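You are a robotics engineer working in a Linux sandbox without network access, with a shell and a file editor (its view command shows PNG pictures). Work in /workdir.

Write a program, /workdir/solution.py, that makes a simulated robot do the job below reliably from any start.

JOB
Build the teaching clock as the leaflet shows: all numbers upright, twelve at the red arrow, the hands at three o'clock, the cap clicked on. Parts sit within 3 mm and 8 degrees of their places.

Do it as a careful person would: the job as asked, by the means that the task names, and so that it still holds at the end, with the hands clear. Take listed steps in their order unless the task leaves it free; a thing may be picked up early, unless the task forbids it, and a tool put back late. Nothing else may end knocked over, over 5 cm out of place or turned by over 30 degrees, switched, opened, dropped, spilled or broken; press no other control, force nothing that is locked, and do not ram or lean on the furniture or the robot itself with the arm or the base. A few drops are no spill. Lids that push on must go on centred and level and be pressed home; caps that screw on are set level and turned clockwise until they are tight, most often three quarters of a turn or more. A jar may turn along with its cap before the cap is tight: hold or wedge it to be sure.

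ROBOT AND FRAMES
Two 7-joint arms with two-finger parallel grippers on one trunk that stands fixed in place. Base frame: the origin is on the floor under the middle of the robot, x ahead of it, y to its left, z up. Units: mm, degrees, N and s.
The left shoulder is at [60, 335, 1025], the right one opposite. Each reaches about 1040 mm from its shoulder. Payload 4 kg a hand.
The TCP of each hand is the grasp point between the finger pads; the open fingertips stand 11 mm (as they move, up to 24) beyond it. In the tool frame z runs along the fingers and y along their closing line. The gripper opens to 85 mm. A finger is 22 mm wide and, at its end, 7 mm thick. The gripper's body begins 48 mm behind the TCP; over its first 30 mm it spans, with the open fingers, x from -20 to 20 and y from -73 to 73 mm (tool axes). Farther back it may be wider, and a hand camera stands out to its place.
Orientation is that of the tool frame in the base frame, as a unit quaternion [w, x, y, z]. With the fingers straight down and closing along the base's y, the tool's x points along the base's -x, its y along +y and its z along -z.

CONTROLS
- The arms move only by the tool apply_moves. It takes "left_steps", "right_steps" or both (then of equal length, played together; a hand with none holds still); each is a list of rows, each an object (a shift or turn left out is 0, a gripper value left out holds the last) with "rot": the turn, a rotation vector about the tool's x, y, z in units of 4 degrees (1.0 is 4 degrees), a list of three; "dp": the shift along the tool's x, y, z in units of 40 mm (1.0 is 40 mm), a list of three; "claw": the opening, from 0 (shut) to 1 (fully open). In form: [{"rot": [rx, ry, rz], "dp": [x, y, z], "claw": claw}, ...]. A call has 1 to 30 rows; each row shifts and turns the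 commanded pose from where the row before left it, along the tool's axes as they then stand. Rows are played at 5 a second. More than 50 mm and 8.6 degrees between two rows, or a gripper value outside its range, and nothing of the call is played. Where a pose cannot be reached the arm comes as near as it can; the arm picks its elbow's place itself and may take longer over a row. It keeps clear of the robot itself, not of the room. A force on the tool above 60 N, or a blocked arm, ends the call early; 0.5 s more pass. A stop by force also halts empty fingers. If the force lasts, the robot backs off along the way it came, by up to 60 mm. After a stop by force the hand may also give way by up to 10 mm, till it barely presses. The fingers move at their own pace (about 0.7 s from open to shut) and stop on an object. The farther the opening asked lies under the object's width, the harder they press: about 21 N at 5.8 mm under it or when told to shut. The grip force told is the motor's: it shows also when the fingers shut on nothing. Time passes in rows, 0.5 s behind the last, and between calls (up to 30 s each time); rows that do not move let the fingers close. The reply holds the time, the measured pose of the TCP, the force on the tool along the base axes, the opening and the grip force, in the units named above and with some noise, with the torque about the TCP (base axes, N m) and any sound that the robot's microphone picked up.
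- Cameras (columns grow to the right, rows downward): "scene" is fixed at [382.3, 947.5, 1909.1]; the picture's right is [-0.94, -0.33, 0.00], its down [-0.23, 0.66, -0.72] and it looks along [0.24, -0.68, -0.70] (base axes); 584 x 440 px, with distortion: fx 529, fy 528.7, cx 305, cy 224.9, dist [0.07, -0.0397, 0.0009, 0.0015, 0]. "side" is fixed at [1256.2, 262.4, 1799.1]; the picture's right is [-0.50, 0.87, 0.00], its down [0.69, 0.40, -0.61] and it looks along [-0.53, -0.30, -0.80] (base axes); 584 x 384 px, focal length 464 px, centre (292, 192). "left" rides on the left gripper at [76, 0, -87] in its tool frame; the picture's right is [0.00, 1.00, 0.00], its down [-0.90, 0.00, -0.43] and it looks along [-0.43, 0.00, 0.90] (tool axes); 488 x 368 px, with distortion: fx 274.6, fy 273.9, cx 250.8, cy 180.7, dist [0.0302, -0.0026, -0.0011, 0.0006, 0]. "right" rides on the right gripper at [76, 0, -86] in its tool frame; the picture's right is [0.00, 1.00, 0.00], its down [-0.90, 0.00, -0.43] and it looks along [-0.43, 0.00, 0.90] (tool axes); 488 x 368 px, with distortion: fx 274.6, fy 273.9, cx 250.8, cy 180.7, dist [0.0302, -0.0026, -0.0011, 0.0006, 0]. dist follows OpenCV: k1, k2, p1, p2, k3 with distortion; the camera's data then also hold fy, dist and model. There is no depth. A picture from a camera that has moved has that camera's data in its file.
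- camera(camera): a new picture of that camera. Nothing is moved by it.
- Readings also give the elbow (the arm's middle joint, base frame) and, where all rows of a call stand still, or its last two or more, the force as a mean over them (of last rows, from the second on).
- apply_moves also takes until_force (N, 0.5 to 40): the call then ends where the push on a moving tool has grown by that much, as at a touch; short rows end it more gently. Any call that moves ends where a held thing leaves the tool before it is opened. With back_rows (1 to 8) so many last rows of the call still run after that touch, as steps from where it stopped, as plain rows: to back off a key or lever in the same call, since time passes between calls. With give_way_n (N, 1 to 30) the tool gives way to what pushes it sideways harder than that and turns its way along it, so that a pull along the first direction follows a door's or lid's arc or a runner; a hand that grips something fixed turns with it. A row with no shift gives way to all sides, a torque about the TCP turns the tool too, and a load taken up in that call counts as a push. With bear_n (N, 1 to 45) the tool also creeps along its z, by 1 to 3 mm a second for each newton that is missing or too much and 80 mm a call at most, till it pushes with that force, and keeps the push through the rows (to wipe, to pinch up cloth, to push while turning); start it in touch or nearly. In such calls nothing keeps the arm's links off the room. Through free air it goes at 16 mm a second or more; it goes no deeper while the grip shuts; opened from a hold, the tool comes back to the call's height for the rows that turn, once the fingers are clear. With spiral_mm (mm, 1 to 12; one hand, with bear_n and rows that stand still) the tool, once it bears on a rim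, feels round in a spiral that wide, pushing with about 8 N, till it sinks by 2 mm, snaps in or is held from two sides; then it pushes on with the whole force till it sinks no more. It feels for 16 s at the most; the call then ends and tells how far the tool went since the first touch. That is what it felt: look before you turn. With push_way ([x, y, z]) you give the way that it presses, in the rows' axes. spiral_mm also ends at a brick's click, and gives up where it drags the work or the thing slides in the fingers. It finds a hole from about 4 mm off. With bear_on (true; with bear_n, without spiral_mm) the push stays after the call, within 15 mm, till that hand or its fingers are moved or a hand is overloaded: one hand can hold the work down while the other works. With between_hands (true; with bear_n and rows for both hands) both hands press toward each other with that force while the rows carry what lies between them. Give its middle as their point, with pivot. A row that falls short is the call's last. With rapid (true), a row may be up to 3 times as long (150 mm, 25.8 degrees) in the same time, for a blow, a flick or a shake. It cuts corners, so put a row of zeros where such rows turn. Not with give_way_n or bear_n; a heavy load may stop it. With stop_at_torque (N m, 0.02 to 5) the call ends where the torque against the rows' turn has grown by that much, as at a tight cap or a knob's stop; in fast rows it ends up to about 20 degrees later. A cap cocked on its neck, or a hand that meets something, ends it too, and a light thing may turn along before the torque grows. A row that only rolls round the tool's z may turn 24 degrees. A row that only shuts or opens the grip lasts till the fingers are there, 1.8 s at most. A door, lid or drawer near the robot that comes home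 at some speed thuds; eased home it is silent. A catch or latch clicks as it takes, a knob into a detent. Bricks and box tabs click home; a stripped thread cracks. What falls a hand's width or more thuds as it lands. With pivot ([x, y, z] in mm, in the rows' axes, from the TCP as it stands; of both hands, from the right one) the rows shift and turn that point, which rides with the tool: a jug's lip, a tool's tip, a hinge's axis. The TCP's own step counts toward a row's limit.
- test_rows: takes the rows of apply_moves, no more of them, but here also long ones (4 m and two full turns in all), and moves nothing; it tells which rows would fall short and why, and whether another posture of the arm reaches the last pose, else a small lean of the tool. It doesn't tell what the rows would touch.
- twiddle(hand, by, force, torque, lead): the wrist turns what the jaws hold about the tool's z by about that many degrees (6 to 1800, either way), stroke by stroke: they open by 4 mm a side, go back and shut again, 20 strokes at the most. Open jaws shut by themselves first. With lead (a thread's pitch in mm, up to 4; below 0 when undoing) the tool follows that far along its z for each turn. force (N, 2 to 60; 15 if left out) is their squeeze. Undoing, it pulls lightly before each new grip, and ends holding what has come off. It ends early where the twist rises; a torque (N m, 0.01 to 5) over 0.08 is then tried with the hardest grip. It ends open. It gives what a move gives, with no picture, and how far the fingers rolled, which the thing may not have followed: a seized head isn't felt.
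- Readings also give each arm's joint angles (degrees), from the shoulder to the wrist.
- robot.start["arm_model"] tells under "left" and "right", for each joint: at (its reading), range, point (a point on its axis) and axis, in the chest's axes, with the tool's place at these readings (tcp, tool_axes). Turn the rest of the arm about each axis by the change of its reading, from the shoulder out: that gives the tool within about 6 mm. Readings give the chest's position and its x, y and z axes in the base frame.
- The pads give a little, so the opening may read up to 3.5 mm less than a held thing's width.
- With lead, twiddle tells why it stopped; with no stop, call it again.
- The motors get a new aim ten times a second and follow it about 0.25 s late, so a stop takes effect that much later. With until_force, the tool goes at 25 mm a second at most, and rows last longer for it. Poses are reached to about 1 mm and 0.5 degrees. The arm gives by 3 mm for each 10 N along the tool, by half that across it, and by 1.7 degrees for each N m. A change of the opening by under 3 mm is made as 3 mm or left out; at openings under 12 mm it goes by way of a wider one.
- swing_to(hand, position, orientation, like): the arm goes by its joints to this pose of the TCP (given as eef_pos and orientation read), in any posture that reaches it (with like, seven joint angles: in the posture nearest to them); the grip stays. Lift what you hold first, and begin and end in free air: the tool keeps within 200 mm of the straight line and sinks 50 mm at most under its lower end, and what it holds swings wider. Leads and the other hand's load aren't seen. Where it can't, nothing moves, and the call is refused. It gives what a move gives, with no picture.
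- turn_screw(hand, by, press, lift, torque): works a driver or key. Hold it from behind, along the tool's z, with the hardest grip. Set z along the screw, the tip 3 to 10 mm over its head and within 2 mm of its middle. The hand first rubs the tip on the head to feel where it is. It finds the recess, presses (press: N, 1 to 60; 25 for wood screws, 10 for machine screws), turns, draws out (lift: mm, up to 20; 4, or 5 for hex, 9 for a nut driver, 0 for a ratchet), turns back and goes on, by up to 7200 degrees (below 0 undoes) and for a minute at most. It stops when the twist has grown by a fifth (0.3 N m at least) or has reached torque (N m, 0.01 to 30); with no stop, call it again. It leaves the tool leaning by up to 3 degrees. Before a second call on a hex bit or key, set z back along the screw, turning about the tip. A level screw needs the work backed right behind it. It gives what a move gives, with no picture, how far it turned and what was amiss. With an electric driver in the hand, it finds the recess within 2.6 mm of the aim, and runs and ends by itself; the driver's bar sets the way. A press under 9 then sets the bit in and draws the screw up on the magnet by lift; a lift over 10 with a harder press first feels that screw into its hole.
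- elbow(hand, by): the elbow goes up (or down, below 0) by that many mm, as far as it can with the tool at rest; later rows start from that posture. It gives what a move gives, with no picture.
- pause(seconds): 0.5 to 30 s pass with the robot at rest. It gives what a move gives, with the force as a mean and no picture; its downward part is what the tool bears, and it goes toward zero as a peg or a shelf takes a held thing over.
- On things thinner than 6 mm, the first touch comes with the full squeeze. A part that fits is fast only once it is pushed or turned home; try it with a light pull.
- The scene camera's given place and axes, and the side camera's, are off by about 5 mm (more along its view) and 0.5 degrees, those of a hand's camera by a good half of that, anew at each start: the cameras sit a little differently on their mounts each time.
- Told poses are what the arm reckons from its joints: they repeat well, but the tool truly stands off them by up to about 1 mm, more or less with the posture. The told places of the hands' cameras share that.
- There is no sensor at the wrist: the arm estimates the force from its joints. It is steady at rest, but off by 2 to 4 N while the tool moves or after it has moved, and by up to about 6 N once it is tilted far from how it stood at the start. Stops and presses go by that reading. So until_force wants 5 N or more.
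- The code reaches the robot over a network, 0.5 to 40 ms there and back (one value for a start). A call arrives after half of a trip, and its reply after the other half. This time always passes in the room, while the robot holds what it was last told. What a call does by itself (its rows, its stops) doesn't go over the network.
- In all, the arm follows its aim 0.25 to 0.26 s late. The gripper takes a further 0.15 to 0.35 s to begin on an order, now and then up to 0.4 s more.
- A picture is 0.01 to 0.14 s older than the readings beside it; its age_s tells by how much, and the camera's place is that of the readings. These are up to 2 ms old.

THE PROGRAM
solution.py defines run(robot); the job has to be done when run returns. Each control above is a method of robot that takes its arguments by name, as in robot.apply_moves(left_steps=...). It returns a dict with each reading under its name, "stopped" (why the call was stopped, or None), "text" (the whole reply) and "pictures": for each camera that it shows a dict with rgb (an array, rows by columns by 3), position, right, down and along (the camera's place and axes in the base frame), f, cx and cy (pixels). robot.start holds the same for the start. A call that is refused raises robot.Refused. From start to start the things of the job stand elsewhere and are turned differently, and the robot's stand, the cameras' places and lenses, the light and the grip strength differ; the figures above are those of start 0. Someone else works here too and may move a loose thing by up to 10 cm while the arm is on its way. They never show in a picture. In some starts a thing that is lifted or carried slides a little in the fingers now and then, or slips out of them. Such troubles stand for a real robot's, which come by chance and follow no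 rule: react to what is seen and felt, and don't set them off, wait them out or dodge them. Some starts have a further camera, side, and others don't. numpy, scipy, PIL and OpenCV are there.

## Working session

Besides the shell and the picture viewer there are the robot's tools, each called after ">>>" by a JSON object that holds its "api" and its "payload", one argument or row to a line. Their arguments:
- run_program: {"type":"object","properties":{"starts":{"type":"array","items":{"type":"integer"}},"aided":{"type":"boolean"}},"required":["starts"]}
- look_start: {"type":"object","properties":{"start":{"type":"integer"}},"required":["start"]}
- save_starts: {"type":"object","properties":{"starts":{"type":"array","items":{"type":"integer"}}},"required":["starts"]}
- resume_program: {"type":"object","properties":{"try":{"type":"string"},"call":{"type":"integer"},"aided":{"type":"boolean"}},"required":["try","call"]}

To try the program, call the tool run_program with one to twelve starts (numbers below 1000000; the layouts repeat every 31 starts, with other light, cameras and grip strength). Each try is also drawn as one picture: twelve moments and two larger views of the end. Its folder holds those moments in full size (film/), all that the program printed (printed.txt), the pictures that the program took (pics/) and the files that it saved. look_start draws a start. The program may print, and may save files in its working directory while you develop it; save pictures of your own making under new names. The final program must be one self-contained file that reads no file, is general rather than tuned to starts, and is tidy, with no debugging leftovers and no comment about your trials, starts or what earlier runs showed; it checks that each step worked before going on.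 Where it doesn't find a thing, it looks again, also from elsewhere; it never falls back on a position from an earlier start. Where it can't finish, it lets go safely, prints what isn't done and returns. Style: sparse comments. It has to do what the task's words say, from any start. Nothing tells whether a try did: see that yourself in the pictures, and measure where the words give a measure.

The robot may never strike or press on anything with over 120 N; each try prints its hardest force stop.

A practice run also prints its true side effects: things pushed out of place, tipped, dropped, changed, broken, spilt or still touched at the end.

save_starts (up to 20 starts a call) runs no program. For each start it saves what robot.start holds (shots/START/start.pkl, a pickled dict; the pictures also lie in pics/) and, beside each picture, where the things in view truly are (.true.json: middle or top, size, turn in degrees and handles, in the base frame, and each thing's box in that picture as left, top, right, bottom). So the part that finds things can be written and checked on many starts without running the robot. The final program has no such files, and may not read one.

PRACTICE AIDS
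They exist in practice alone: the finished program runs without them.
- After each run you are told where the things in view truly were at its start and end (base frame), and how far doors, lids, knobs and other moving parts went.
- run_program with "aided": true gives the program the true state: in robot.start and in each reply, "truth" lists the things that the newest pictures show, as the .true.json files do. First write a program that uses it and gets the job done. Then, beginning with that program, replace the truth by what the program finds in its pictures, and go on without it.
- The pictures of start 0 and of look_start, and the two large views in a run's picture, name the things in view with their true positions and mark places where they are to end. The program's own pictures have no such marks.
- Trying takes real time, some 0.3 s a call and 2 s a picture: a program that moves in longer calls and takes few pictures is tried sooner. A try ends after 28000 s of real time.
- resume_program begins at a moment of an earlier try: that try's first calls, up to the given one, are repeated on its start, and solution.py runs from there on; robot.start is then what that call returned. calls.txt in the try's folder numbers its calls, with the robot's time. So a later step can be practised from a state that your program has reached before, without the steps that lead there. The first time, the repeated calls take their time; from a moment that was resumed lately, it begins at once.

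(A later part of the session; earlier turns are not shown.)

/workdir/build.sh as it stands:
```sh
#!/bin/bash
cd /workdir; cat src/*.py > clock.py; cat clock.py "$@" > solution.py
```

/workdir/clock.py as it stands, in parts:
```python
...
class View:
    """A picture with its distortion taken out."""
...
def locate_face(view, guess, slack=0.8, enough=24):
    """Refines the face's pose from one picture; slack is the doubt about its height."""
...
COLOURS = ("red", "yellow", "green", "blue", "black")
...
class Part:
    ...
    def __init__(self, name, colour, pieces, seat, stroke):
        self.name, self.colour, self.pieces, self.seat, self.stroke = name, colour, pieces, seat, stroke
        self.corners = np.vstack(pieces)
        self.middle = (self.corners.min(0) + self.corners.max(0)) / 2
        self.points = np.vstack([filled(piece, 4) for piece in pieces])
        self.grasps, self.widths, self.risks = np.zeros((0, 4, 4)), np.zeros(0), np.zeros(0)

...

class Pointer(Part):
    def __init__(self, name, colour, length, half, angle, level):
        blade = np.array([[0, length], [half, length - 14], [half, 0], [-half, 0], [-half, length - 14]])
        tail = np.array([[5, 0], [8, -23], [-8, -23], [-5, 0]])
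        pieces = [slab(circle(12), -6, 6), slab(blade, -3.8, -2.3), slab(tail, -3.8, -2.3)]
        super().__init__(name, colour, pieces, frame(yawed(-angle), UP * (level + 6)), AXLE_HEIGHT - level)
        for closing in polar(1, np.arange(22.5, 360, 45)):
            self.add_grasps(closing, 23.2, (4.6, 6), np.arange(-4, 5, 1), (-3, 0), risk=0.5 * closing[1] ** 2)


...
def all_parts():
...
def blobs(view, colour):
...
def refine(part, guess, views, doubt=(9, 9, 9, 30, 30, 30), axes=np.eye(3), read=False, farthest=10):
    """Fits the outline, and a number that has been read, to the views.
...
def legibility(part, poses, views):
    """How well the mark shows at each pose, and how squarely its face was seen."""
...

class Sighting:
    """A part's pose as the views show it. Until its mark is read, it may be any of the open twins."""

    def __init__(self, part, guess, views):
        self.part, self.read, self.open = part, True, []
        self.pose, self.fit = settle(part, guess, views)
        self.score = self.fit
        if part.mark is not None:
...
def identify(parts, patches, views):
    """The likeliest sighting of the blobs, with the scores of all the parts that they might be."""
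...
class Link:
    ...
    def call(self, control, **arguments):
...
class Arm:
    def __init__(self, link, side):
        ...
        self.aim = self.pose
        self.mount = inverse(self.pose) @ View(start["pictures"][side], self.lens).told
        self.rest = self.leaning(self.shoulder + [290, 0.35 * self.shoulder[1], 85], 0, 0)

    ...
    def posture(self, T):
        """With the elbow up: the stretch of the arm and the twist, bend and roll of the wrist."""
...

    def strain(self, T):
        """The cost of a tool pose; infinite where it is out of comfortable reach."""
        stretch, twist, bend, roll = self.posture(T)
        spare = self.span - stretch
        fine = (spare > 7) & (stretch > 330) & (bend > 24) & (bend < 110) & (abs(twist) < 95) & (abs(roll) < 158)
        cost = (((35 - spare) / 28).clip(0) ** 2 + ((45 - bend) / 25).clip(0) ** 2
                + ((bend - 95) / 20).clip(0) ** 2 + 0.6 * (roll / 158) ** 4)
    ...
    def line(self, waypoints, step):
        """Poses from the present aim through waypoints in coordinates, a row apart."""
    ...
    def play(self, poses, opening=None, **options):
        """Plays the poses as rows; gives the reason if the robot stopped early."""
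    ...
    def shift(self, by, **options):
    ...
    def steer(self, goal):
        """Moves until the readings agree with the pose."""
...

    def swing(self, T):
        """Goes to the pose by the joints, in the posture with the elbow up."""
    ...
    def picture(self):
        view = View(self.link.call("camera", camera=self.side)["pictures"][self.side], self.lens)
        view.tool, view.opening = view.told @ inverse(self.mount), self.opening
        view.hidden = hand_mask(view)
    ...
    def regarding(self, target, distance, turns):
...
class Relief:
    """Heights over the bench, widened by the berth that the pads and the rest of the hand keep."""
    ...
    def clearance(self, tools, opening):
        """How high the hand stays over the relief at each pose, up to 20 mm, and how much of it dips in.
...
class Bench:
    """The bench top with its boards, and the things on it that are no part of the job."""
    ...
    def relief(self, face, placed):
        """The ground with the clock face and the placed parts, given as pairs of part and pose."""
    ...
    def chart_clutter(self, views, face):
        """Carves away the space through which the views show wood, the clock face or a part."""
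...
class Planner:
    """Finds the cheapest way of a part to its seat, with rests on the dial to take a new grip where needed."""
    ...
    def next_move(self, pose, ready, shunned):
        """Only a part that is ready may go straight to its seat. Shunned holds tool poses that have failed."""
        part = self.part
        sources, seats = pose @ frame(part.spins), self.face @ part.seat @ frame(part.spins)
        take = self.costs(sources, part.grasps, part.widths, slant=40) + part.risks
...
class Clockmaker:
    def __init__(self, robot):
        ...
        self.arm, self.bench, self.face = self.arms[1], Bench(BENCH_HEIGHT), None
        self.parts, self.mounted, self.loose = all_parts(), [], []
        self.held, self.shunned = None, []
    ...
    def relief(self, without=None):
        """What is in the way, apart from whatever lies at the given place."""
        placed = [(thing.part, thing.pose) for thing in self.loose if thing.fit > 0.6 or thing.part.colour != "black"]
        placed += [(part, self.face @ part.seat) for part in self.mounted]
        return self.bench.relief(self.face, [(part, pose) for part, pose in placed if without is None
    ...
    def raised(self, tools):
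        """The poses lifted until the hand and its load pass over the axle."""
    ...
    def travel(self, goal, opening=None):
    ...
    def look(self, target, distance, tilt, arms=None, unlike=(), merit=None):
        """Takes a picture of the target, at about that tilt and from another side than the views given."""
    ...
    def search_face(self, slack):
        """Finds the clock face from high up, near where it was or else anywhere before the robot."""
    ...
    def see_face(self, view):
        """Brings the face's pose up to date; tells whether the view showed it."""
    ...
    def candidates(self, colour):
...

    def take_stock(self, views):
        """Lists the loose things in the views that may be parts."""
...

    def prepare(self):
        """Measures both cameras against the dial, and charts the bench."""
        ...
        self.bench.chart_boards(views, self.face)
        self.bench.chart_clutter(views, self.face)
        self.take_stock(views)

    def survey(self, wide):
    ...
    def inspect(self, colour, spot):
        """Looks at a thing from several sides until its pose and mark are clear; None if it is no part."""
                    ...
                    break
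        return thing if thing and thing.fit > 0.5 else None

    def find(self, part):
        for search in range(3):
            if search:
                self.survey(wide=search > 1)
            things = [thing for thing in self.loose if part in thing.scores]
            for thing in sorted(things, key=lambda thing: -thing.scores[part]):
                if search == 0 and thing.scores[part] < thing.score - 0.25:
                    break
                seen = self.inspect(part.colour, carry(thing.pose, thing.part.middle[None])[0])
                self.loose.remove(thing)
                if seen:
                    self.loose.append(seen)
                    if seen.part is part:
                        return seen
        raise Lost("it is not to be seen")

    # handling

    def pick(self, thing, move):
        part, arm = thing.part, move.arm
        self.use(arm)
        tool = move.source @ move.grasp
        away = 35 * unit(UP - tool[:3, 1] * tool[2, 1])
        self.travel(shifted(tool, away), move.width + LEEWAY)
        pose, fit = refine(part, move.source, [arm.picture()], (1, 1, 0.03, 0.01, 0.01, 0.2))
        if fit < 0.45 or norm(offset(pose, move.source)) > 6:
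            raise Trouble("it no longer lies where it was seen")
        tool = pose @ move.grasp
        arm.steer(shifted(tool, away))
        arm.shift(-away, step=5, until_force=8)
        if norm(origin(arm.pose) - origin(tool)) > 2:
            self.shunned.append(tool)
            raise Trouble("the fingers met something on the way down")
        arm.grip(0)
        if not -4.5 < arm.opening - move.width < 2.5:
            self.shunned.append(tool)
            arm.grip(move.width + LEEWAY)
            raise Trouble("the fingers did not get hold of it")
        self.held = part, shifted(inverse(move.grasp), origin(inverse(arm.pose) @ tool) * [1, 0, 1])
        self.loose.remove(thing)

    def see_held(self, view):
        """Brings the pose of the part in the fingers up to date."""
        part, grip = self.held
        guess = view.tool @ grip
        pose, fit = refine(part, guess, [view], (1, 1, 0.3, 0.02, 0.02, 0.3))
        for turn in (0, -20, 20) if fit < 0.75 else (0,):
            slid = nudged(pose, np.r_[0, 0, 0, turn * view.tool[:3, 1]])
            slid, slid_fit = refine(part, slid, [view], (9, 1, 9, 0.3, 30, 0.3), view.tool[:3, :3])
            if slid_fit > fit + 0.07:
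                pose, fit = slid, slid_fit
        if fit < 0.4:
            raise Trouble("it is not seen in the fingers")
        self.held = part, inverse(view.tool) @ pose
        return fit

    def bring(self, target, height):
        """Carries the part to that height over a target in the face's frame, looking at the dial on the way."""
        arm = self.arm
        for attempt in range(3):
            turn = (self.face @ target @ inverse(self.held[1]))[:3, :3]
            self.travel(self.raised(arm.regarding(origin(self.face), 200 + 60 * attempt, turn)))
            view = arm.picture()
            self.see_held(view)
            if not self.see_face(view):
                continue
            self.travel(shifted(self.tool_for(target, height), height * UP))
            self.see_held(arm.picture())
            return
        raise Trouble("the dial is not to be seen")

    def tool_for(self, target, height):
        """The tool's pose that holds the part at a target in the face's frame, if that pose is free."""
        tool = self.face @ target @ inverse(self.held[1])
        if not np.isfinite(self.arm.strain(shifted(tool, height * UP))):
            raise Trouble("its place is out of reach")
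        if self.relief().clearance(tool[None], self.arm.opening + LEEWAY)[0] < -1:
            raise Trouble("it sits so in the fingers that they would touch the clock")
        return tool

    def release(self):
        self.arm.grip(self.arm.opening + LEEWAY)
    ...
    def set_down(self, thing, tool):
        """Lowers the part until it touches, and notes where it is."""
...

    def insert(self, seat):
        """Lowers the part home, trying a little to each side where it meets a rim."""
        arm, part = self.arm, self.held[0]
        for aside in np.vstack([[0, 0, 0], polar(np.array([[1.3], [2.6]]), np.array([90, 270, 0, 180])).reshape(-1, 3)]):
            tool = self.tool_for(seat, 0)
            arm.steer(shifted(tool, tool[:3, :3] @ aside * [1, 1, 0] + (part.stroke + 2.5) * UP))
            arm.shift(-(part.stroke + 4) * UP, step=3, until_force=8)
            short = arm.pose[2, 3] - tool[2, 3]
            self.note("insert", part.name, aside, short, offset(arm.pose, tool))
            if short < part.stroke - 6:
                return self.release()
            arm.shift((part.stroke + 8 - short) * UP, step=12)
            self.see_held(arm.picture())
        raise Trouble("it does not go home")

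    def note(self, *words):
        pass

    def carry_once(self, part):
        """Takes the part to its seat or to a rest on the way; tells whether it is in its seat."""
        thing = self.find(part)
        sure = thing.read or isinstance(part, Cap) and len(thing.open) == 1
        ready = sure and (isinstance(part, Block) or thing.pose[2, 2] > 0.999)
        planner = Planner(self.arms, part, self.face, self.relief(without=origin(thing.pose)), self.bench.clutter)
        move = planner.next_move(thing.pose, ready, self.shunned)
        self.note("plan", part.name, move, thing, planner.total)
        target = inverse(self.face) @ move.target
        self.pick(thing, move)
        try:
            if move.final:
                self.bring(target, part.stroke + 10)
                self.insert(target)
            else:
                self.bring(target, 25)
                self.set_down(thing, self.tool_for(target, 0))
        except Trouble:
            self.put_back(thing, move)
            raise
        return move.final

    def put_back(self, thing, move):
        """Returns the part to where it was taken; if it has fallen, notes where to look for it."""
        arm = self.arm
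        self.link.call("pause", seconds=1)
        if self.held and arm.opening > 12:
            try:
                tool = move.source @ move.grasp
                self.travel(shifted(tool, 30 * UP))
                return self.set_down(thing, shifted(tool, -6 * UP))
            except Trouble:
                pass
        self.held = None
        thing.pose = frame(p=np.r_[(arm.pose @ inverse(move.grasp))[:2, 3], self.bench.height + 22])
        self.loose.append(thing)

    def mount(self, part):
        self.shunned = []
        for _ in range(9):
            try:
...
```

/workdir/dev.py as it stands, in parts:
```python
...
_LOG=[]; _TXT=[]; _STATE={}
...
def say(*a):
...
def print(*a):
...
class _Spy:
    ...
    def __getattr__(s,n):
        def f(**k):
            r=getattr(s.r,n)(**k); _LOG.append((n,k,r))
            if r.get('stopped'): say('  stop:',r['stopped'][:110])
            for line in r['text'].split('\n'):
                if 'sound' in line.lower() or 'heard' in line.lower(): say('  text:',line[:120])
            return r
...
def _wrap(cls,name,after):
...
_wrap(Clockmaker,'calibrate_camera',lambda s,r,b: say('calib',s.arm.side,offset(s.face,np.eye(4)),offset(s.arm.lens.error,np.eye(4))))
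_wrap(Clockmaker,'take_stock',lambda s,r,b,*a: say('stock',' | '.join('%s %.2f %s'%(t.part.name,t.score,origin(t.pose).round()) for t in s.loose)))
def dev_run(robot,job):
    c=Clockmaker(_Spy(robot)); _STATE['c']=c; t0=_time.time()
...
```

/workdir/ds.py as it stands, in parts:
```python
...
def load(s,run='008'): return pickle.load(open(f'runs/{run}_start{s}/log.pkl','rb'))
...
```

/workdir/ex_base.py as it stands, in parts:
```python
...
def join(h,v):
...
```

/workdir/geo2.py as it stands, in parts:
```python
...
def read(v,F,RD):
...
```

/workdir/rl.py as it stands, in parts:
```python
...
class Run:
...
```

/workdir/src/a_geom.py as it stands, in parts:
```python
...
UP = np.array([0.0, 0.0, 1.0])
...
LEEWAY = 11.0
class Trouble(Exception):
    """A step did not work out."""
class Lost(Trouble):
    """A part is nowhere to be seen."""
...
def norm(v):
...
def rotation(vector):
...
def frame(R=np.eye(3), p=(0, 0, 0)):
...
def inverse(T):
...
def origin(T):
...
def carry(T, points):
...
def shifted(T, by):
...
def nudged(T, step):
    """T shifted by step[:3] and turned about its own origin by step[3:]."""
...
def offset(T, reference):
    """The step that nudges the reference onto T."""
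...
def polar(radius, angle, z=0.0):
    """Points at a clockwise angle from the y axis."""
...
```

```bash
cd /workdir; cat > ed.py <<'E'
def sub(f,a,b):
    f='/workdir/src/'+[x for x in __import__('os').listdir('/workdir/src') if x.startswith(f)][0]
    s=open(f).read(); assert s.count(a)==1,(f,s.count(a),a); open(f,'w').write(s.replace(a,b))
def cut(f,a,b,new):
    f='/workdir/src/'+[x for x in __import__('os').listdir('/workdir/src') if x.startswith(f)][0]
    s=open(f).read(); assert s.count(a)==1,(f,s.count(a),a); i=s.index(a); j=len(s) if b is None else s.index(b,i+1); open(f,'w').write(s[:i]+new+s[j:])
E
python - <<'E'
from ed import *
sub('d','''        self.name, self.colour, self.pieces, self.seat, self.stroke = name, colour, pieces, seat, stroke
''','''        self.name, self.colour, self.pieces, self.stroke = name, colour, pieces, stroke
        self.seats = seat @ frame(self.spins)
''')
sub('d','''class Pointer(Part):
''','''class Pointer(Part):
    """A hand of the clock. It shows the time with either side up."""

    bases = [-UP, UP]

''')
sub('d','''        for closing in polar(1, np.arange(22.5, 360, 45)):
''','''        self.seats = self.seats @ frame(rotation([[0, 0, 0], [0, 180, 0]]))
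        for closing in polar(1, np.arange(22.5, 360, 45)):
''')
sub('h','self.face @ part.seat @ frame(part.spins)','self.face @ part.seats')
sub('f','''        self.mount = inverse(self.pose) @ View(start["pictures"][side], self.lens).told
''','''        self.mount, self.mounts = inverse(self.pose) @ View(start["pictures"][side], self.lens).told, []
''')
sub('f','''        view.tool, view.opening =''','''        self.mounts.append(inverse(self.pose) @ view.told)
        self.mount = nudged(self.mount, np.median(offset(np.array(self.mounts), self.mount), 0))
        view.tool, view.opening =''')
sub('f','''    def strain(self, T):
        """The cost of a tool pose; infinite where it is out of comfortable reach."""
        stretch, twist, bend, roll = self.posture(T)
        spare = self.span - stretch
        fine = (spare > 7) & (stretch > 330) & (bend > 24) & (bend < 110) & (abs(twist) < 95) & (abs(roll) < 158)
''','''    def strain(self, T, slack=0):
        """The cost of a tool pose; infinite where it is out of comfortable reach."""
        stretch, twist, bend, roll = self.posture(T)
        spare = self.span - stretch
        fine = ((spare > 7 - slack / 2) & (stretch > 330) & (bend > 24 - slack) & (bend < 110 + slack)
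                & (abs(twist) < 95 + slack) & (abs(roll) < 158 + slack))
''')
sub('f','''    def swing(self, T):''','''    def bear_down(self, force, rows=3, **options):
        return self.play(np.array([self.aim] * (rows + 1)), bear_n=force, push_way=(-self.aim[2, :3]).tolist(), **options)

    def swing(self, T):''')
sub('i','all_parts(), [], []','all_parts(), {}, []')
sub('i','[(part, self.face @ part.seat) for part in self.mounted]','[(part, self.face @ seat) for part, seat in self.mounted.items()]')
cut('i','    def take_stock(self, views):','    def prepare(self):','''    def things_in(self, views, around=None):
        """The loose things in the views that may be parts; with a place given, only its neighbours."""
        things = []
        for colour in filter(self.candidates, COLOURS):
            seats = [origin(self.face @ seat) for part, seat in self.mounted.items() if part.colour == colour]
            left = [blob for view in views for blob in blobs(view, colour)
                    if all(norm((blob.spot - seat)[:2]) > 26 for seat in seats)
                    and (around is None or 17 < norm((blob.spot - around)[:2]) < 65)]
            left.sort(key=lambda blob: norm(blob.spot - blob.view.eye))
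            while left:
                near = [blob for blob in left if norm(blob.spot - left[0].spot) < 19]
                left = [blob for blob in left if blob not in near]
                if around is None or len(near) > 1:
                    things.append(identify(self.candidates(colour), near[:3], [blob.view for blob in near[:3]]))
        return [thing for thing in things if thing.fit > 0.4 and abs(thing.pose[2, 3] - self.bench.height - 25) < 35]

    def record(self, thing):
        self.loose = [other for other in self.loose if norm(other.middle - thing.middle) > 15] + [thing]

''')
sub('i','''        self.bench.chart_clutter(views, self.face)
        self.take_stock(views)
''','''        self.bench.chart_clutter(views, self.face)
        self.loose = self.things_in(views)
''')
sub('i','''        self.take_stock(views)
''','''        self.loose = self.things_in(views)
''')
sub('i','''        return thing if thing and thing.fit > 0.5 else None
''','''        if not thing or thing.fit < 0.5:
            return None
        for neighbour in self.things_in(views, around=thing.middle):
            if neighbour.fit > 0.65:
                self.record(neighbour)
        self.record(thing)
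        return thing
''')
cut('i','    def find(self, part):','    # handling','''    def find(self, part):
        for search in range(3):
            if search:
                self.survey(wide=search > 1)
            things = [thing for thing in self.loose if part in thing.scores]
            for thing in sorted(things, key=lambda thing: -thing.scores[part]):
                if search == 0 and thing.scores[part] < thing.score - 0.25:
                    break
                seen = self.inspect(part.colour, thing.middle)
                self.loose = [other for other in self.loose if other is not thing]
                if seen and seen.part is part:
                    return seen
        raise Lost("it is not to be seen")

    def shows_seated(self, part, view):
        seat = self.face @ self.mounted[part]
        if isinstance(part, Block):
            match = legibility(part, seat[None], [view])[0][0]
            self.note("seated", part.name, match)
            return match > 0.66
        pose, fit = refine(part, seat, [view], (0.7, 0.7, 0.3, 0.01, 0.01, 30))
        self.note("seated", part.name, fit, offset(pose, seat))
        return fit > 0.45 and norm(offset(pose, seat) / [2.5, 2.5, 2.5, 4, 4, 4]) < 1

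    def check(self, part, views):
        """Tells whether a mounted part is seen in its seat; if not, it counts as loose again."""
        if any(self.shows_seated(part, view) for view in views):
            return True
        views = []
        for attempt in range(3):
            views.append(self.look(origin(self.face @ self.mounted[part]), 230, 20, unlike=views))
            if not self.see_face(views[-1]) and attempt == 0:
                self.search_face(slack=0.3)
            elif self.shows_seated(part, views[-1]):
                return True
        self.loose.append(Guess(part, self.face @ self.mounted.pop(part)))
        return False

''')
sub('i','''refine(part, move.source, [arm.picture()], (1, 1, 0.03, 0.01, 0.01, 0.2))''','''refine(part, move.source, [arm.picture()], (1, 1, 0.03, 0.01, 0.01, 0.2), read=thing.read)
        self.note("hover", fit, offset(pose, move.source))''')
cut('i','    def see_held(self, view):','    def release(self):','''    def see_held(self, view):
        """Brings the pose of the part in the fingers up to date."""
        part, grip = self.held
        guess, axes = view.tool @ grip, view.tool[:3, :3]
        pose, fit = refine(part, guess, [view], (0.7, 0.7, 0.4, 0.7, 0.5, 0.7), axes, read=True, farthest=14)
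        for turn in (0, -20, 20) if fit < 0.65 else ():
            slid = nudged(guess, np.r_[0, 0, 0, turn * axes[:, 1]])
            slid, slid_fit = refine(part, slid, [view], (9, 1, 9, 2, 30, 2), axes, read=True, farthest=18)
            if slid_fit > fit + 0.08:
                pose, fit = slid, slid_fit
        if fit < 0.35:
            raise Trouble("it is not seen in the fingers")
        self.held = part, inverse(view.tool) @ pose
        return fit

    def bring(self, target, height):
        """Carries the part to that height over a target in the face's frame, looking at the dial on the way."""
        arm = self.arm
        for attempt in range(4):
            turn = (self.face @ target @ inverse(self.held[1]))[:3, :3]
            self.travel(self.raised(arm.regarding(origin(self.face), 200 + 40 * attempt, turn)))
            view = arm.picture()
            self.see_held(view)
            if not self.see_face(view):
                self.search_face(slack=0.3)
                continue
            self.travel(shifted(self.tool_for(target, height), height * UP))
            view = arm.picture()
            self.see_held(view)
            face = locate_face(view, self.face, slack=0.1, enough=20)
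            self.note("near face", None if face is None else offset(face @ target, self.face @ target))
            if face is not None and norm(offset(face, self.face)) < 3:
                self.face = shifted(self.face, (origin(face @ target) - origin(self.face @ target)) * [1, 1, 0])
                return
            if attempt:
                return
        raise Trouble("the dial is not to be seen")

    def tool_for(self, target, height):
        """The tool's pose that holds the part at a target in the face's frame, if that pose is free."""
        tool = self.face @ target @ inverse(self.held[1])
        if not np.isfinite(self.arm.strain(shifted(tool, height * UP), slack=10)):
            raise Trouble("its place is out of reach")
        if self.relief().clearance(tool[None], self.arm.opening + LEEWAY)[0] < -1.5:
            raise Trouble("it sits so in the fingers that they would touch the clock")
        return tool

''')
cut('i','    def insert(self, seat):','    def note(self','''    def insert(self, seat):
        """Lowers the part home, feeling round for the hole where it meets a rim."""
        arm, part = self.arm, self.held[0]
        for _ in range(3):
            self.bring(seat, part.stroke + 10)
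            tool = self.tool_for(seat, 0)
            arm.steer(shifted(tool, (part.stroke + 2.5) * UP))
            arm.shift(-(part.stroke + 3.5) * UP, step=3, until_force=7)
            self.note("insert", part.name, offset(arm.pose, tool))
            if arm.pose[2, 3] - tool[2, 3] > 3.5:
                arm.bear_down(10, spiral_mm=4)
                self.note("spiral", offset(arm.pose, tool))
            if arm.pose[2, 3] - tool[2, 3] < part.stroke - 5.5:
                return self.release()
        raise Trouble("it does not go home")

''')
cut('i','    def carry_once(self, part):',None,'''    def carry_once(self, part):
        """Takes the part to its seat, or to a rest on the way there."""
        thing = self.find(part)
        ready = thing.read
        if isinstance(part, Cap):
            ready = (thing.read or len(thing.open) == 1) and thing.pose[2, 2] > 0.999
        planner = Planner(self.arms, part, self.face, self.relief(without=origin(thing.pose)), self.bench.clutter)
        move = planner.next_move(thing.pose, ready, self.shunned)
        self.note("plan", part.name, move, thing, planner.total)
        target = inverse(self.face) @ move.target
        self.pick(thing, move)
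        try:
            if move.final:
                self.insert(target)
                self.mounted[part] = target
            else:
                self.bring(target, 25)
                self.set_down(thing, self.tool_for(target, 0))
        except Trouble:
            self.put_back(thing, move)
            raise

    def put_back(self, thing, move):
        """Returns the part to where it was taken; if it has fallen, notes where to look for it."""
        arm = self.arm
        self.link.call("pause", seconds=1)
        if self.held and arm.opening > 12:
            try:
                tool = move.source @ move.grasp
                self.travel(shifted(tool, 30 * UP))
                return self.set_down(thing, shifted(tool, -6 * UP))
            except Trouble:
                pass
        self.held = None
        place = np.r_[(arm.pose @ inverse(move.grasp))[:2, 3], self.bench.height + 22]
        self.loose.append(Guess(thing.part, frame(p=place)))

    def mount(self, part):
        self.shunned = []
        for _ in range(10):
            try:
                self.carry_once(part)
                if part in self.mounted:
                    if self.check(part, [self.arm.picture()]):
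                        return
                    raise Trouble("it is not seen in its place")
            except Lost as trouble:
                return print(f"The {part.name} is left out: {trouble}.")
            except Trouble as trouble:
                print(f"The {part.name} needs another try: {trouble}.")
                self.arm.move(self.raised(self.arm.aim))

''')
sub('e','''class Sighting:
    """A part's pose as the views show it. Until its mark is read, it may be any of the open twins."""

    def __init__(self, part, guess, views):
        self.part, self.read, self.open = part, True, []
''','''class Guess:
    """Where a loose part is thought to be."""

    def __init__(self, part, pose):
        self.part, self.pose = part, pose
        self.fit, self.score, self.scores = 0.0, 1.0, {part: 1.0}

    @property
    def middle(self):
        return carry(self.pose, self.part.middle[None])[0]


class Sighting(Guess):
    """A part's pose as the views show it. Until its mark is read, it may be any of the open twins."""

    def __init__(self, part, guess, views):
        super().__init__(part, guess)
        self.read, self.open = True, []
''')
E
python - <<'E'
s=open('/workdir/dev.py').read()
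s=s.replace("_wrap(Clockmaker,'take_stock',lambda s,r,b,*a: say('stock',' | '.join('%s %.2f %s'%(t.part.name,t.score,origin(t.pose).round()) for t in s.loose)))",
"_wrap(Clockmaker,'things_in',lambda s,r,b,*a,**k: r and say('near' if k else 'stock',' | '.join('%s %.2f %s'%(t.part.name,t.score,origin(t.pose).round()) for t in r)))")
s=s.replace("            r=getattr(s.r,n)(**k); _LOG.append((n,k,r))","""            try: r=getattr(s.r,n)(**k)
            except s.Refused as e: _LOG.append((n,k,str(e))); say('  refused',n,str(e)[:200]); raise
            _LOG.append((n,k,r))""")
s=s.replace("if r.get('stopped'): say('  stop:',r['stopped'][:110])","if r.get('stopped') and 'as much as was asked' not in r['stopped']: say('  stop:',r['stopped'][:150])")
s=s.replace("if 'sound' in line.lower() or 'heard' in line.lower(): say('  text:',line[:120])","if not line.startswith(('left_','right_','chest','clock:','stopped','taken','left joints','right joints')): say('  text:',line[:120])")
s=s[:s.index('def dev_run')]+'''import zlib as _zlib
_SNAPS=[]
def _snap(c,tag):
    _SNAPS.append(dict(tag=tag,call=len(_LOG),face=c.face.copy(),arm=c.arm.side,height=c.bench.height,
        maps=_zlib.compress(_pickle.dumps((c.bench.ground,c.bench.clutter.exact)),1),
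        arms=[(a.lens.error.copy(),a.mount.copy(),list(a.mounts),a.aim.copy()) for a in c.arms],
        mounted={p.name:s for p,s in c.mounted.items()},
        loose=[(t.part.name,t.pose.copy(),t.fit,t.score,{p.name:v for p,v in t.scores.items()}) for t in c.loose]))
    say('=====',tag,'(resume call %d)'%len(_LOG))
_mount=Clockmaker.mount
def _mount2(self,part):
    _snap(self,part.name); return _mount(self,part)
Clockmaker.mount=_mount2
def _restore(spy,run,tag):
    d=_pickle.load(open(f'/workdir/runs/{run}/snaps.pkl','rb')); s=[s for s in d['snaps'] if s['tag']==tag][0]
    now=spy.start; spy.start=d['start']; c=Clockmaker(spy); P={p.name:p for p in c.parts}
    c.link.readings=now if 'clock' in now else spy.pause(seconds=0.5)
    c.face=s['face']; c.arm=c.arms[s['arm']=='right']; c.bench=Bench(s['height']); c.bench.ground,cl=_pickle.loads(_zlib.decompress(s['maps'])); c.bench.clutter=Relief(cl)
    for a,x in zip(c.arms,s['arms']): a.lens.error,a.mount,a.mounts,a.aim=x
    c.mounted={P[n]:v for n,v in s['mounted'].items()}
    for n,pose,fit,score,scores in s['loose']:
        g=Guess(P[n],pose); g.fit,g.score,g.scores=fit,score,{P[k]:v for k,v in scores.items()}; c.loose.append(g)
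    return c
def dev_run(robot,job,resume=None):
    spy=_Spy(robot); c=_restore(spy,*resume) if resume else Clockmaker(spy); _STATE['c']=c; t0=_time.time()
    try: job(c)
    except Exception: say(_tb.format_exc()); _bi.print(_tb.format_exc()[-900:])
    finally:
        if c.face is not None: _snap(c,'end')
        say('END real %.0f'%(_time.time()-t0))
        open('dev.txt','w').write('\\n'.join(_TXT)+'\\n')
        _pickle.dump(dict(start=spy.start,snaps=_SNAPS),open('snaps.pkl','wb'))
        _pickle.dump(dict(start=spy.start,log=_LOG,lens=[a.lens.error for a in c.arms],face=c.face),open('log.pkl','wb'))
'''
open('/workdir/dev.py','w').write(s)
E
cat > ex1.py <<'E'
def _job(c):
    c.prepare()
    for p in c.parts[:14]:
        c.mount(p)
def run(robot): dev_run(robot,_job)
E
./build.sh dev.py ex1.py; cat > t21.py <<'E'
from rl import *
R=Run('009_start0'); P={p.name:p for p in C.all_parts()}; S=pickle.load(open('tmp/held.pkl','rb'))
class K: pass
for i,(name,b,g,face,tool,fit) in S.items():
    v=R.view(i); v.tool=tool; k=K(); k.held=P[name],b
    try: f=C.Clockmaker.see_held(k,v); print(i,name,'%.2f -> %.2f'%(fit,f),C.offset(k.held[1],b))
    except C.Trouble as e: print(i,e)
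E
python t21.py; df -h /workdir | tail -1; du -sh runs/009_start0
```

```text
57 block 1 0.65 -> 0.65 [-1.06  0.44 -0.22 -0.1  -0.08  0.05]
59 block 1 0.78 -> 0.79 [-0.15  0.07  0.17 -0.16 -0.39  0.09]
66 block 1 0.70 -> 0.71 [-0.24  0.02  0.17  0.09 -0.45  0.2 ]
73 block 1 0.69 -> 0.70 [-0.01 -0.12  0.09  0.43 -0.25  0.28]
97 block 2 0.70 -> 0.71 [-0.27 -0.49  0.28  0.05  0.06 -0.1 ]
99 block 2 0.70 -> 0.71 [-0.43  0.09  0.46  0.2  -0.19 -0.15]
104 block 2 0.78 -> 0.73 [-0.42  0.01  0.43  0.12 -0.37 -0.18]
111 block 2 0.76 -> 0.78 [ 0.17 -0.04 -0.16  0.08  0.29 -0.03]
118 block 2 0.76 -> 0.76 [-0.02 -0.07 -0.09 -0.03  0.27  0.09]
125 block 2 0.75 -> 0.75 [-0.1  -0.08  0.02  0.    0.15  0.17]
132 block 2 0.72 -> 0.71 [-0.08 -0.09  0.    0.06  0.11 -0.08]
139 block 2 0.74 -> 0.74 [ 0.11  0.03 -0.11  0.1   0.26  0.07]
160 block 3 0.52 -> 0.71 [-1.79  0.79  2.13 -7.4   2.46 -0.02]
162 block 3 0.53 -> 0.71 [-2.01  0.98  2.78 -7.09  2.21  0.49]
169 block 3 0.54 -> 0.73 [-2.15  0.82  3.15 -7.08  2.3   0.38]
176 block 3 0.68 -> 0.76 [-2.81  0.33  3.57 -5.74  2.43 -0.85]
196 block 3 0.47 -> 0.72 [-1.91  1.06  0.9  -8.91  1.42 -0.28]
198 block 3 0.50 -> 0.80 [-1.51  1.28  1.82 -8.96  1.24 -0.19]
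203 block 3 0.54 -> 0.75 [-1.41  1.05  1.8  -7.91  1.37 -0.55]
208 block 3 0.64 -> 0.75 [-1.42  0.43  1.24 -5.3   1.37 -1.13]
215 block 3 0.64 -> 0.74 [-1.17  0.5   1.6  -5.21  1.67 -1.16]
222 block 3 0.68 -> 0.67 [-0.2   0.03  0.14 -1.09  0.26  0.41]
280 hour hand 0.72 -> 0.72 [ 0.04 -0.45  0.54 -0.15  0.27  0.08]
282 hour hand 0.70 -> 0.70 [-0.14  0.03  0.3  -0.1   0.11 -0.04]
304 minute hand 0.55 -> 0.76 [-0.01  0.88  0.27 -1.47  0.28  5.84]
321 minute hand 0.76 -> 0.78 [-0.27  0.69  0.27 -1.01  0.15  4.25]
324 minute hand 0.81 -> 0.82 [ 0.28 -0.44 -0.17 -0.27  0.03  0.69]
331 minute hand 0.80 -> 0.82 [ 0.21 -0.1  -0.34 -0.41  0.09  0.8 ]
338 minute hand 0.83 -> 0.83 [ 0.28 -0.04 -0.27 -0.05  0.03  0.2 ]
345 minute hand 0.81 -> 0.82 [ 0.28 -0.15 -0.41 -0.19  0.02  0.36]
/dev/vda        252G  1.9G   80G   3% /
73M	runs/009_start0
```

>>> {"api": "run_program", "payload": {
  "starts": [0,1,2,3]
}}

```text
start 0: the program ran to its end; ended at 1116 s after 705 calls; force stops 0; side effects: none; picture: runs/013_start0/film.png
truly, at the start (base frame, mm): teaching clock face middle [666.0, 49.0, 878.0], turned -93.0 degrees; number seven block middle [586.0, 427.0, 872.0], turned -146.0 degrees; number two block middle [676.0, 343.0, 872.0], turned -48.0 degrees; number twelve block middle [719.0, 209.0, 863.0], turned 17.0 degrees; number nine block middle [793.0, 242.0, 872.0], turned -102.0 degrees; number four block middle [756.0, 290.0, 872.0], turned 69.0 degrees; number five block middle [543.0, 362.0, 860.0], turned 144.0 degrees; number one block middle [638.0, -122.0, 872.0], turned -34.0 degrees; number ten block middle [634.0, -337.0, 872.0], turned -103.0 degrees; number six block middle [695.0, -292.0, 872.0], turned 104.0 degrees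; number eleven block middle [748.0, -337.0, 872.0], turned 16.0 degrees; number three block middle [559.0, -273.0, 868.0], turned -128.0 degrees; number eight block middle [693.0, -219.0, 872.0], turned 136.0 degrees; hour hand middle [777.0, 412.0, 865.0], turned -72.0 degrees; minute hand middle [741.0, -154.0, 865.0], turned -87.0 degrees; axle cap middle [796.0, -280.0, 867.0], turned 166.0 degrees
truly, at the end (base frame, mm): teaching clock face middle [696.0, 49.0, 878.0], turned -89.0 degrees; number seven block middle [613.0, 95.0, 874.0], turned -89.0 degrees; number two block middle [745.0, -31.0, 874.0], turned -89.0 degrees; number twelve block middle [652.0, 65.0, 884.0], turned 113.0 degrees; number nine block middle [693.0, 143.0, 874.0], turned -89.0 degrees; number four block middle [755.0, 287.0, 872.0], turned 78.0 degrees; number five block middle [615.0, 0.0, 874.0], turned -89.0 degrees; number one block middle [779.0, 4.0, 874.0], turned -89.0 degrees; number ten block middle [741.0, 131.0, 874.0], turned -89.0 degrees; number six block middle [602.0, 47.0, 874.0], turned -90.0 degrees; number eleven block middle [776.0, 98.0, 874.0], turned -90.0 degrees; number three block middle [698.0, -45.0, 874.0], turned -88.0 degrees; number eight block middle [647.0, 130.0, 874.0], turned -89.0 degrees; hour hand middle [696.0, 38.0, 877.0], turned -179.0 degrees; minute hand middle [718.0, 50.0, 889.0], turned -89.0 degrees; axle cap middle [796.0, -280.0, 867.0], turned 166.0 degrees
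[55] The right camera is not measured yet: the dial is not seen well enough to calibrate the camera.
[229] The block 4 needs another try: its place is out of reach.
[262] The block 4 needs another try: its place is out of reach.
[295] The block 4 needs another try: its place is out of reach.
[328] The block 4 needs another try: its place is out of reach.
[361] The block 4 needs another try: its place is out of reach.
[394] The block 4 needs another try: its place is out of reach.
[425] The block 4 needs another try: its place is out of reach.
[456] The block 4 needs another try: its place is out of reach.
[489] The block 4 needs another try: its place is out of reach.
[521] The block 4 needs another try: its place is out of reach.
[880] The block 12 needs another try: it no longer lies where it was seen.
[897] The block 12 needs another try: it no longer lies where it was seen.
[914] The block 12 needs another try: it no longer lies where it was seen.
[957] The block 12 needs another try: it is not seen in the fingers.
[986] The block 12 needs another try: it no longer lies where it was seen.
[1004] The block 12 needs another try: it no longer lies where it was seen.
[1021] The block 12 needs another try: it no longer lies where it was seen.
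[1038] The block 12 needs another try: it no longer lies where it was seen.
[1054] The block 12 needs another try: it no longer lies where it was seen.

start 1: the program ran to its end; ended at 1180 s after 789 calls; force stops 0; side effects: none; picture: runs/013_start1/film.png
truly, at the start (base frame, mm): teaching clock face middle [632.0, 158.0, 878.0], turned -90.0 degrees; number seven block middle [688.0, 524.0, 872.0], turned 161.0 degrees; number two block middle [646.0, 346.0, 872.0], turned -6.0 degrees; number twelve block middle [781.0, 458.0, 863.0], turned -62.0 degrees; number nine block middle [491.0, 516.0, 863.0], turned -61.0 degrees; number four block middle [665.0, 459.0, 872.0], turned -140.0 degrees; number five block middle [521.0, 318.0, 872.0], turned 32.0 degrees; number one block middle [574.0, -28.0, 872.0], turned -83.0 degrees; number ten block middle [568.0, -119.0, 872.0], turned 143.0 degrees; number six block middle [558.0, -257.0, 872.0], turned 77.0 degrees; number eleven block middle [631.0, -36.0, 872.0], turned 66.0 degrees; number three block middle [707.0, -24.0, 872.0], turned 49.0 degrees; number eight block middle [736.0, -251.0, 872.0], turned 93.0 degrees; hour hand middle [702.0, 371.0, 865.0], turned 20.0 degrees; minute hand middle [753.0, -122.0, 865.0], turned -162.0 degrees; axle cap middle [735.0, -206.0, 867.0], turned 95.0 degrees
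truly, at the end (base frame, mm): teaching clock face middle [621.0, 163.0, 878.0], turned -91.0 degrees; number seven block middle [541.0, 213.0, 874.0], turned -90.0 degrees; number two block middle [667.0, 81.0, 874.0], turned -91.0 degrees; number twelve block middle [716.0, 161.0, 874.0], turned -91.0 degrees; number nine block middle [624.0, 258.0, 874.0], turned -91.0 degrees; number four block middle [573.0, 83.0, 874.0], turned -91.0 degrees; number five block middle [538.0, 118.0, 874.0], turned -91.0 degrees; number one block middle [702.0, 114.0, 874.0], turned -91.0 degrees; number ten block middle [671.0, 243.0, 874.0], turned -91.0 degrees; number six block middle [527.0, 165.0, 874.0], turned -91.0 degrees; number eleven block middle [704.0, 208.0, 874.0], turned -91.0 degrees; number three block middle [702.0, -23.0, 872.0], turned 52.0 degrees; number eight block middle [576.0, 246.0, 874.0], turned -92.0 degrees; hour hand middle [621.0, 152.0, 877.0], turned 178.0 degrees; minute hand middle [645.0, 163.0, 889.0], turned -92.0 degrees; axle cap middle [735.0, -206.0, 867.0], turned 95.0 degrees
[178] The block 3 needs another try: its place is out of reach.
[208] The block 3 needs another try: its place is out of reach.
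[241] The block 3 needs another try: its place is out of reach.
[274] The block 3 needs another try: its place is out of reach.
[304] The block 3 needs another try: its place is out of reach.
[334] The block 3 needs another try: its place is out of reach.
[366] The block 3 needs another try: its place is out of reach.
[396] The block 3 needs another try: its place is out of reach.
[427] The block 3 needs another try: its place is out of reach.
[457] The block 3 needs another try: its place is out of reach.
[516] The block 5 needs another try: it sits so in the fingers that they would touch the clock.
[704] The block 9 needs another try: the arm does not get to its place.
[746] The block 9 needs another try: the arm does not get to its place.
[906] The block 11 needs another try: it is not seen in its place.
[1114] The minute hand needs another try: it no longer lies where it was seen.

start 2: the program ran to its end; ended at 1512 s after 901 calls; force stops 0; side effects: none; picture: runs/013_start2/film.png
truly, at the start (base frame, mm): teaching clock face middle [635.0, 0.0, 878.0], turned -90.0 degrees; number seven block middle [727.0, 434.0, 867.0], turned 27.0 degrees; number two block middle [497.0, 300.0, 860.0], turned -38.0 degrees; number twelve block middle [543.0, 252.0, 872.0], turned -67.0 degrees; number nine block middle [522.0, 163.0, 872.0], turned -146.0 degrees; number four block middle [733.0, 374.0, 872.0], turned -36.0 degrees; number five block middle [639.0, 406.0, 872.0], turned -1.0 degrees; number one block middle [515.0, -219.0, 872.0], turned 2.0 degrees; number ten block middle [514.0, -324.0, 872.0], turned -118.0 degrees; number six block middle [573.0, -293.0, 872.0], turned 107.0 degrees; number eleven block middle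 [558.0, -434.0, 860.0], turned 66.0 degrees; number three block middle [656.0, -276.0, 872.0], turned -139.0 degrees; number eight block middle [686.0, -400.0, 872.0], turned -170.0 degrees; hour hand middle [701.0, 203.0, 865.0], turned 96.0 degrees; minute hand middle [731.0, -185.0, 868.0], turned 52.0 degrees; axle cap middle [740.0, -291.0, 867.0], turned -51.0 degrees
truly, at the end (base frame, mm): teaching clock face middle [635.0, -1.0, 878.0], turned -90.0 degrees; number seven block middle [553.0, 46.0, 874.0], turned -90.0 degrees; number two block middle [682.0, -83.0, 874.0], turned -90.0 degrees; number twelve block middle [729.0, -1.0, 874.0], turned -90.0 degrees; number nine block middle [635.0, 94.0, 874.0], turned -90.0 degrees; number four block middle [601.0, 59.0, 885.0], turned -76.0 degrees; number five block middle [553.0, -47.0, 874.0], turned -90.0 degrees; number one block middle [717.0, -48.0, 874.0], turned -90.0 degrees; number ten block middle [682.0, 81.0, 874.0], turned -89.0 degrees; number six block middle [541.0, -1.0, 874.0], turned -90.0 degrees; number eleven block middle [551.0, -445.0, 860.0], turned -112.0 degrees; number three block middle [635.0, -95.0, 874.0], turned -90.0 degrees; number eight block middle [686.0, -400.0, 872.0], turned -170.0 degrees; hour hand middle [635.0, -13.0, 877.0], turned 180.0 degrees; minute hand middle [658.0, 0.0, 889.0], turned -89.0 degrees; axle cap middle [740.0, -291.0, 867.0], turned -51.0 degrees
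[175] The block 2 needs another try: it sits so in the fingers that they would touch the clock.
[304] The block 4 needs another try: it is not seen in the fingers.
[340] The block 4 needs another try: it is not seen in the fingers.
[376] The block 4 needs another try: it is not seen in the fingers.
[410] The block 4 needs another try: it is not seen in the fingers.
[436] The block 4 needs another try: it is not seen in the fingers.
[520] The block 4 needs another try: it sits so in the fingers that they would touch the clock.
[532] The block 4 needs another try: no grasp is free and within reach.
[549] The block 4 needs another try: no grasp is free and within reach.
[564] The block 4 needs another try: no grasp is free and within reach.
[579] The block 4 needs another try: no grasp is free and within reach.
[687] The block 8 needs another try: no grasp is free and within reach.
[698] The block 8 needs another try: no grasp is free and within reach.
[709] The block 8 needs another try: no grasp is free and within reach.
[719] The block 8 needs another try: no grasp is free and within reach.
[729] The block 8 needs another try: no grasp is free and within reach.
[740] The block 8 needs another try: no grasp is free and within reach.
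[750] The block 8 needs another try: no grasp is free and within reach.
[760] The block 8 needs another try: no grasp is free and within reach.
[772] The block 8 needs another try: no grasp is free and within reach.
[782] The block 8 needs another try: no grasp is free and within reach.
[904] The block 11 needs another try: it sits so in the fingers that they would touch the clock.
[955] The block 11 needs another try: it is not seen in the fingers.
[1008] The block 11 needs another try: it is not seen in the fingers.
[1060] The block 11 needs another try: it is not seen in the fingers.
[1111] The block 11 needs another try: it is not seen in the fingers.
[1162] The block 11 needs another try: it is not seen in the fingers.
[1217] The block 11 needs another try: it is not seen in the fingers.
[1269] The block 11 needs another try: it is not seen in the fingers.
[1319] The block 11 needs another try: it is not seen in the fingers.
[1369] The block 11 needs another try: it is not seen in the fingers.

start 3: the program ran to its end; ended at 972 s after 643 calls; force stops 0; side effects: none; picture: runs/013_start3/film.png
truly, at the start (base frame, mm): teaching clock face middle [635.0, 150.0, 878.0], turned -90.0 degrees; number seven block middle [565.0, 502.0, 872.0], turned 167.0 degrees; number two block middle [525.0, 581.0, 860.0], turned 70.0 degrees; number twelve block middle [682.0, 414.0, 872.0], turned 41.0 degrees; number nine block middle [546.0, 368.0, 872.0], turned -160.0 degrees; number four block middle [761.0, 355.0, 864.0], turned 86.0 degrees; number five block middle [519.0, 313.0, 872.0], turned 165.0 degrees; number one block middle [513.0, -13.0, 872.0], turned -125.0 degrees; number ten block middle [565.0, -131.0, 872.0],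 turned -4.0 degrees; number six block middle [691.0, -142.0, 872.0], turned 113.0 degrees; number eleven block middle [575.0, -63.0, 872.0], turned -90.0 degrees; number three block middle [679.0, -251.0, 872.0], turned -1.0 degrees; number eight block middle [536.0, -220.0, 872.0], turned -32.0 degrees; hour hand middle [711.0, 515.0, 865.0], turned -177.0 degrees; minute hand middle [691.0, -52.0, 865.0], turned 25.0 degrees; axle cap middle [698.0, -192.0, 867.0], turned 84.0 degrees
truly, at the end (base frame, mm): teaching clock face middle [633.0, 150.0, 878.0], turned -90.0 degrees; number seven block middle [551.0, 197.0, 874.0], turned -90.0 degrees; number two block middle [679.0, 68.0, 874.0], turned -90.0 degrees; number twelve block middle [727.0, 150.0, 874.0], turned -90.0 degrees; number nine block middle [632.0, 244.0, 874.0], turned -90.0 degrees; number four block middle [585.0, 68.0, 874.0], turned -90.0 degrees; number five block middle [551.0, 103.0, 874.0], turned -91.0 degrees; number one block middle [714.0, 102.0, 874.0], turned -90.0 degrees; number ten block middle [679.0, 231.0, 874.0], turned -90.0 degrees; number six block middle [538.0, 150.0, 874.0], turned -90.0 degrees; number eleven block middle [714.0, 197.0, 874.0], turned -91.0 degrees; number three block middle [632.0, 55.0, 874.0], turned -90.0 degrees; number eight block middle [585.0, 232.0, 874.0], turned -90.0 degrees; hour hand middle [633.0, 139.0, 877.0], turned 179.0 degrees; minute hand middle [656.0, 150.0, 889.0], turned -90.0 degrees; axle cap middle [699.0, -192.0, 867.0], turned 84.0 degrees
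[368] The block 4 needs another try: its place is out of reach.
[572] The block 6 needs another try: it is not seen in the fingers.
[604] The block 6 needs another try: it is not seen in the fingers.
[637] The block 6 needs another try: it is not seen in the fingers.
[669] The block 6 needs another try: it is not seen in the fingers.
[704] The block 6 needs another try: it is not seen in the fingers.
```

```bash
cd /workdir; sed -n '1,75p' runs/013_start0/dev.txt | cut -c1-170
```

```text
[25 #13] calib left [666.2  48.5 870.7  -0.   -0.  -92.2] [-0.8 -0.8 -2.3 -0.1  0.1  0. ]
[55 #34] PRINT The right camera is not measured yet: the dial is not seen well enough to calibrate the camera.
[75 #46] calib right [700.8  43.5 870.3  -0.   -0.  -92.6] [ 1.6  2.4 -7.2 -0.2  0.1 -0. ]
[84 #56] stock block 2 1.01 [678. 344. 870.] | block 1 0.86 [ 639. -121.  872.] | block 3 1.06 [ 559. -272.  868.] | hour hand 0.84 [766. 409. 867.] | block 6 1.08 [ 695.
[84 #56] ===== block 1 (resume call 56)
[110 #60] inspect block 1 0.79 1.04 True 0 [ 637.8 -120.8  872.4] tilt 0 ('red', array([ 639.2, -121.3,  872.3]))
[110 #60] PLAN block 1 right w28 tilt 0 lean 20->20 cost 1.9 tip [0. 0. 4.] FINAL
[113 #62] hover 0.72 [ 0.3  0.4 -0.  -0.   0.   0. ]
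[122 #70] held 0.78 [-0.8  0.   0.2 -0.1 -0.4  0.3] open 28.10
[122 #70] face True [-0.2  0.2  0. ]
[124 #73] held 0.67 [-0.2  0.   0.1  0.1 -0.2  0.2] open 28.10
[124 #73] near face [ 0.2  0.1 -0.   0.   0.   0.1]
[128 #78] insert block 1 [-0.4  0.2  0.2  0.   0.1 -0.1]
[131 #81] seated block 1 0.94
[131 #81] ===== block 2 (resume call 81)
[139 #86] inspect block 2 0.80 1.06 True 0 [676.7 343.2 872.6] tilt 0 ('red', array([677.8, 343.5, 869.9]))
[139 #86] PLAN block 2 left w21 tilt 0 lean 20->20 cost 1.4 tip [ 0.  -1.4  3.8] FINAL
[144 #88] hover 0.79 [ 0.3 -0.2 -0.  -0.   0.  -0. ]
[151 #94] held 0.71 [ 0.2  0.1  0.4  0.1  0.1 -0.2] open 20.70
[151 #94] face True [ 0.7 -1.2  0.4]
[153 #96] held 0.72 [-0.4  0.1  0.4  0.1 -0.3 -0. ] open 20.70
[153 #96] near face [-1.  -0.2 -0.   0.   0.  -0.1]
[156 #98] insert block 2 [ 0.   0.6  7.3 -0.2 -0.2 -0. ]
[156 #99]   text: the left tool went since the first touch: [2.8, 10.0, -0.8]
[165 #99] spiral [ 3.1 10.5 -0.2 -0.6 -0.3  1.2]
[169 #103] seated block 2 -0.16
[171 #105] face True [0.2 7.2 1.9]
[171 #105] seated block 2 0.93
[171 #105] ===== block 3 (resume call 105)
[177 #109] inspect block 3 0.73 0.92 True 0 [ 559.8 -273.2  869.3] tilt 24 ('red', array([ 559.2, -272.1,  867.6]))
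[177 #109] PLAN block 3 left w26 tilt 24 lean 31->10 cost 2.7 tip [ 0.  -0.7  1.9] FINAL
[179 #111] hover 0.92 [-0.4 -0.7 -0.  -0.   0.   0. ]
[188 #118] held 0.67 [-0.1  0.1  0.2 -0.6  0.6  0.1] open 26.10
[188 #118] face True [ 0.2  0.6 -0. ]
[190 #120] held 0.63 [-0.3  0.1  0.4 -0.3  0.3 -0.1] open 26.10
[190 #120] near face [-0.8  0.1  0.   0.   0.   0.2]
[194 #125] insert block 3 [ 0.   1.   0.7 -0.1 -0.5  0.1]
[196 #128] seated block 3 0.92
[196 #128] ===== block 4 (resume call 128)
[202 #132] near block 9 1.10 [793. 242. 872.]
[202 #132] inspect block 4 0.83 1.06 True 0 [755.9 290.  871.7] tilt 0 ('yellow', array([757.3, 290.3, 870.6]))
[202 #132] PLAN block 4 left w28 tilt 0 lean 10->10 cost 1.6 tip [ 0.6 -0.3  2.1] FINAL
[206 #134] hover 0.91 [-0.  -0.4 -0.  -0.   0.  -0. ]
[218 #142] held 0.39 [-3.1 -0.1  4.5  2.   2.1  0.3] open 28.10
[218 #142] face True [1.  0.2 0. ]
[229 #147] PRINT The block 4 needs another try: its place is out of reach.
[235 #152] near block 9 1.10 [793. 242. 872.]
[235 #152] inspect block 4 0.82 1.05 True 0 [754.4 289.1 872.1] tilt 0 ('yellow', array([752.3, 287.6, 866.5]))
[235 #152] PLAN block 4 left w28 tilt 0 lean 10->10 cost 1.7 tip [ 0.6 -0.3  2.1] FINAL
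[239 #154] hover 0.87 [ 0.  -0.1 -0.  -0.   0.  -0. ]
[250 #162] held 0.44 [-3.7 -0.2  5.9  2.7  2.4  0.7] open 28.10
[250 #162] face True [0.1 0.1 0. ]
[262 #167] PRINT The block 4 needs another try: its place is out of reach.
[268 #172] near block 9 1.10 [793. 242. 872.]
[268 #172] inspect block 4 0.81 1.04 True 0 [755.  288.9 872.3] tilt 0 ('yellow', array([752.7, 287.4, 865.8]))
[268 #172] PLAN block 4 left w28 tilt 0 lean 10->10 cost 1.7 tip [ 0.6 -0.3  2.1] FINAL
[272 #174] hover 0.82 [ 0. -0. -0. -0.  0. -0.]
[284 #182] held 0.39 [-2.8 -0.2  4.5  2.1  1.7  0.3] open 28.10
[284 #182] face True [-0.1 -0.  -0. ]
[295 #187] PRINT The block 4 needs another try: its place is out of reach.
[301 #192] near block 9 1.10 [793. 242. 872.]
[301 #192] inspect block 4 0.80 1.03 True 0 [754.4 287.8 871.8] tilt 0 ('yellow', array([752.9, 286.1, 867.3]))
[301 #192] PLAN block 4 left w28 tilt 0 lean 10->10 cost 1.7 tip [ 0.6 -0.3  2.1] FINAL
[305 #194] hover 0.91 [ 0.2 -0.3 -0.  -0.   0.  -0. ]
[316 #202] held 0.41 [-3.1 -0.1  5.   2.3  2.9  0. ] open 28.10
[316 #202] face True [-0.1 -0.1  0. ]
[328 #207] PRINT The block 4 needs another try: its place is out of reach.
[334 #212] near block 9 1.09 [794. 242. 872.]
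[334 #212] inspect block 4 0.79 1.02 True 0 [755.1 288.  872.2] tilt 0 ('yellow', array([752.6, 286.6, 866.2]))
[334 #212] PLAN block 4 left w28 tilt 0 lean 10->10 cost 1.7 tip [ 0.6 -0.3  2.1] FINAL
[338 #214] hover 0.85 [-0.3 -0.1 -0.  -0.   0.  -0. ]
[349 #222] held 0.41 [-2.9 -0.2  4.8  2.3  2.   0.4] open 28.10
[349 #222] face True [-0.1 -0.1  0. ]
[361 #227] PRINT The block 4 needs another try: its place is out of reach.
[367 #232] near block 9 1.08 [794. 243. 872.]
```

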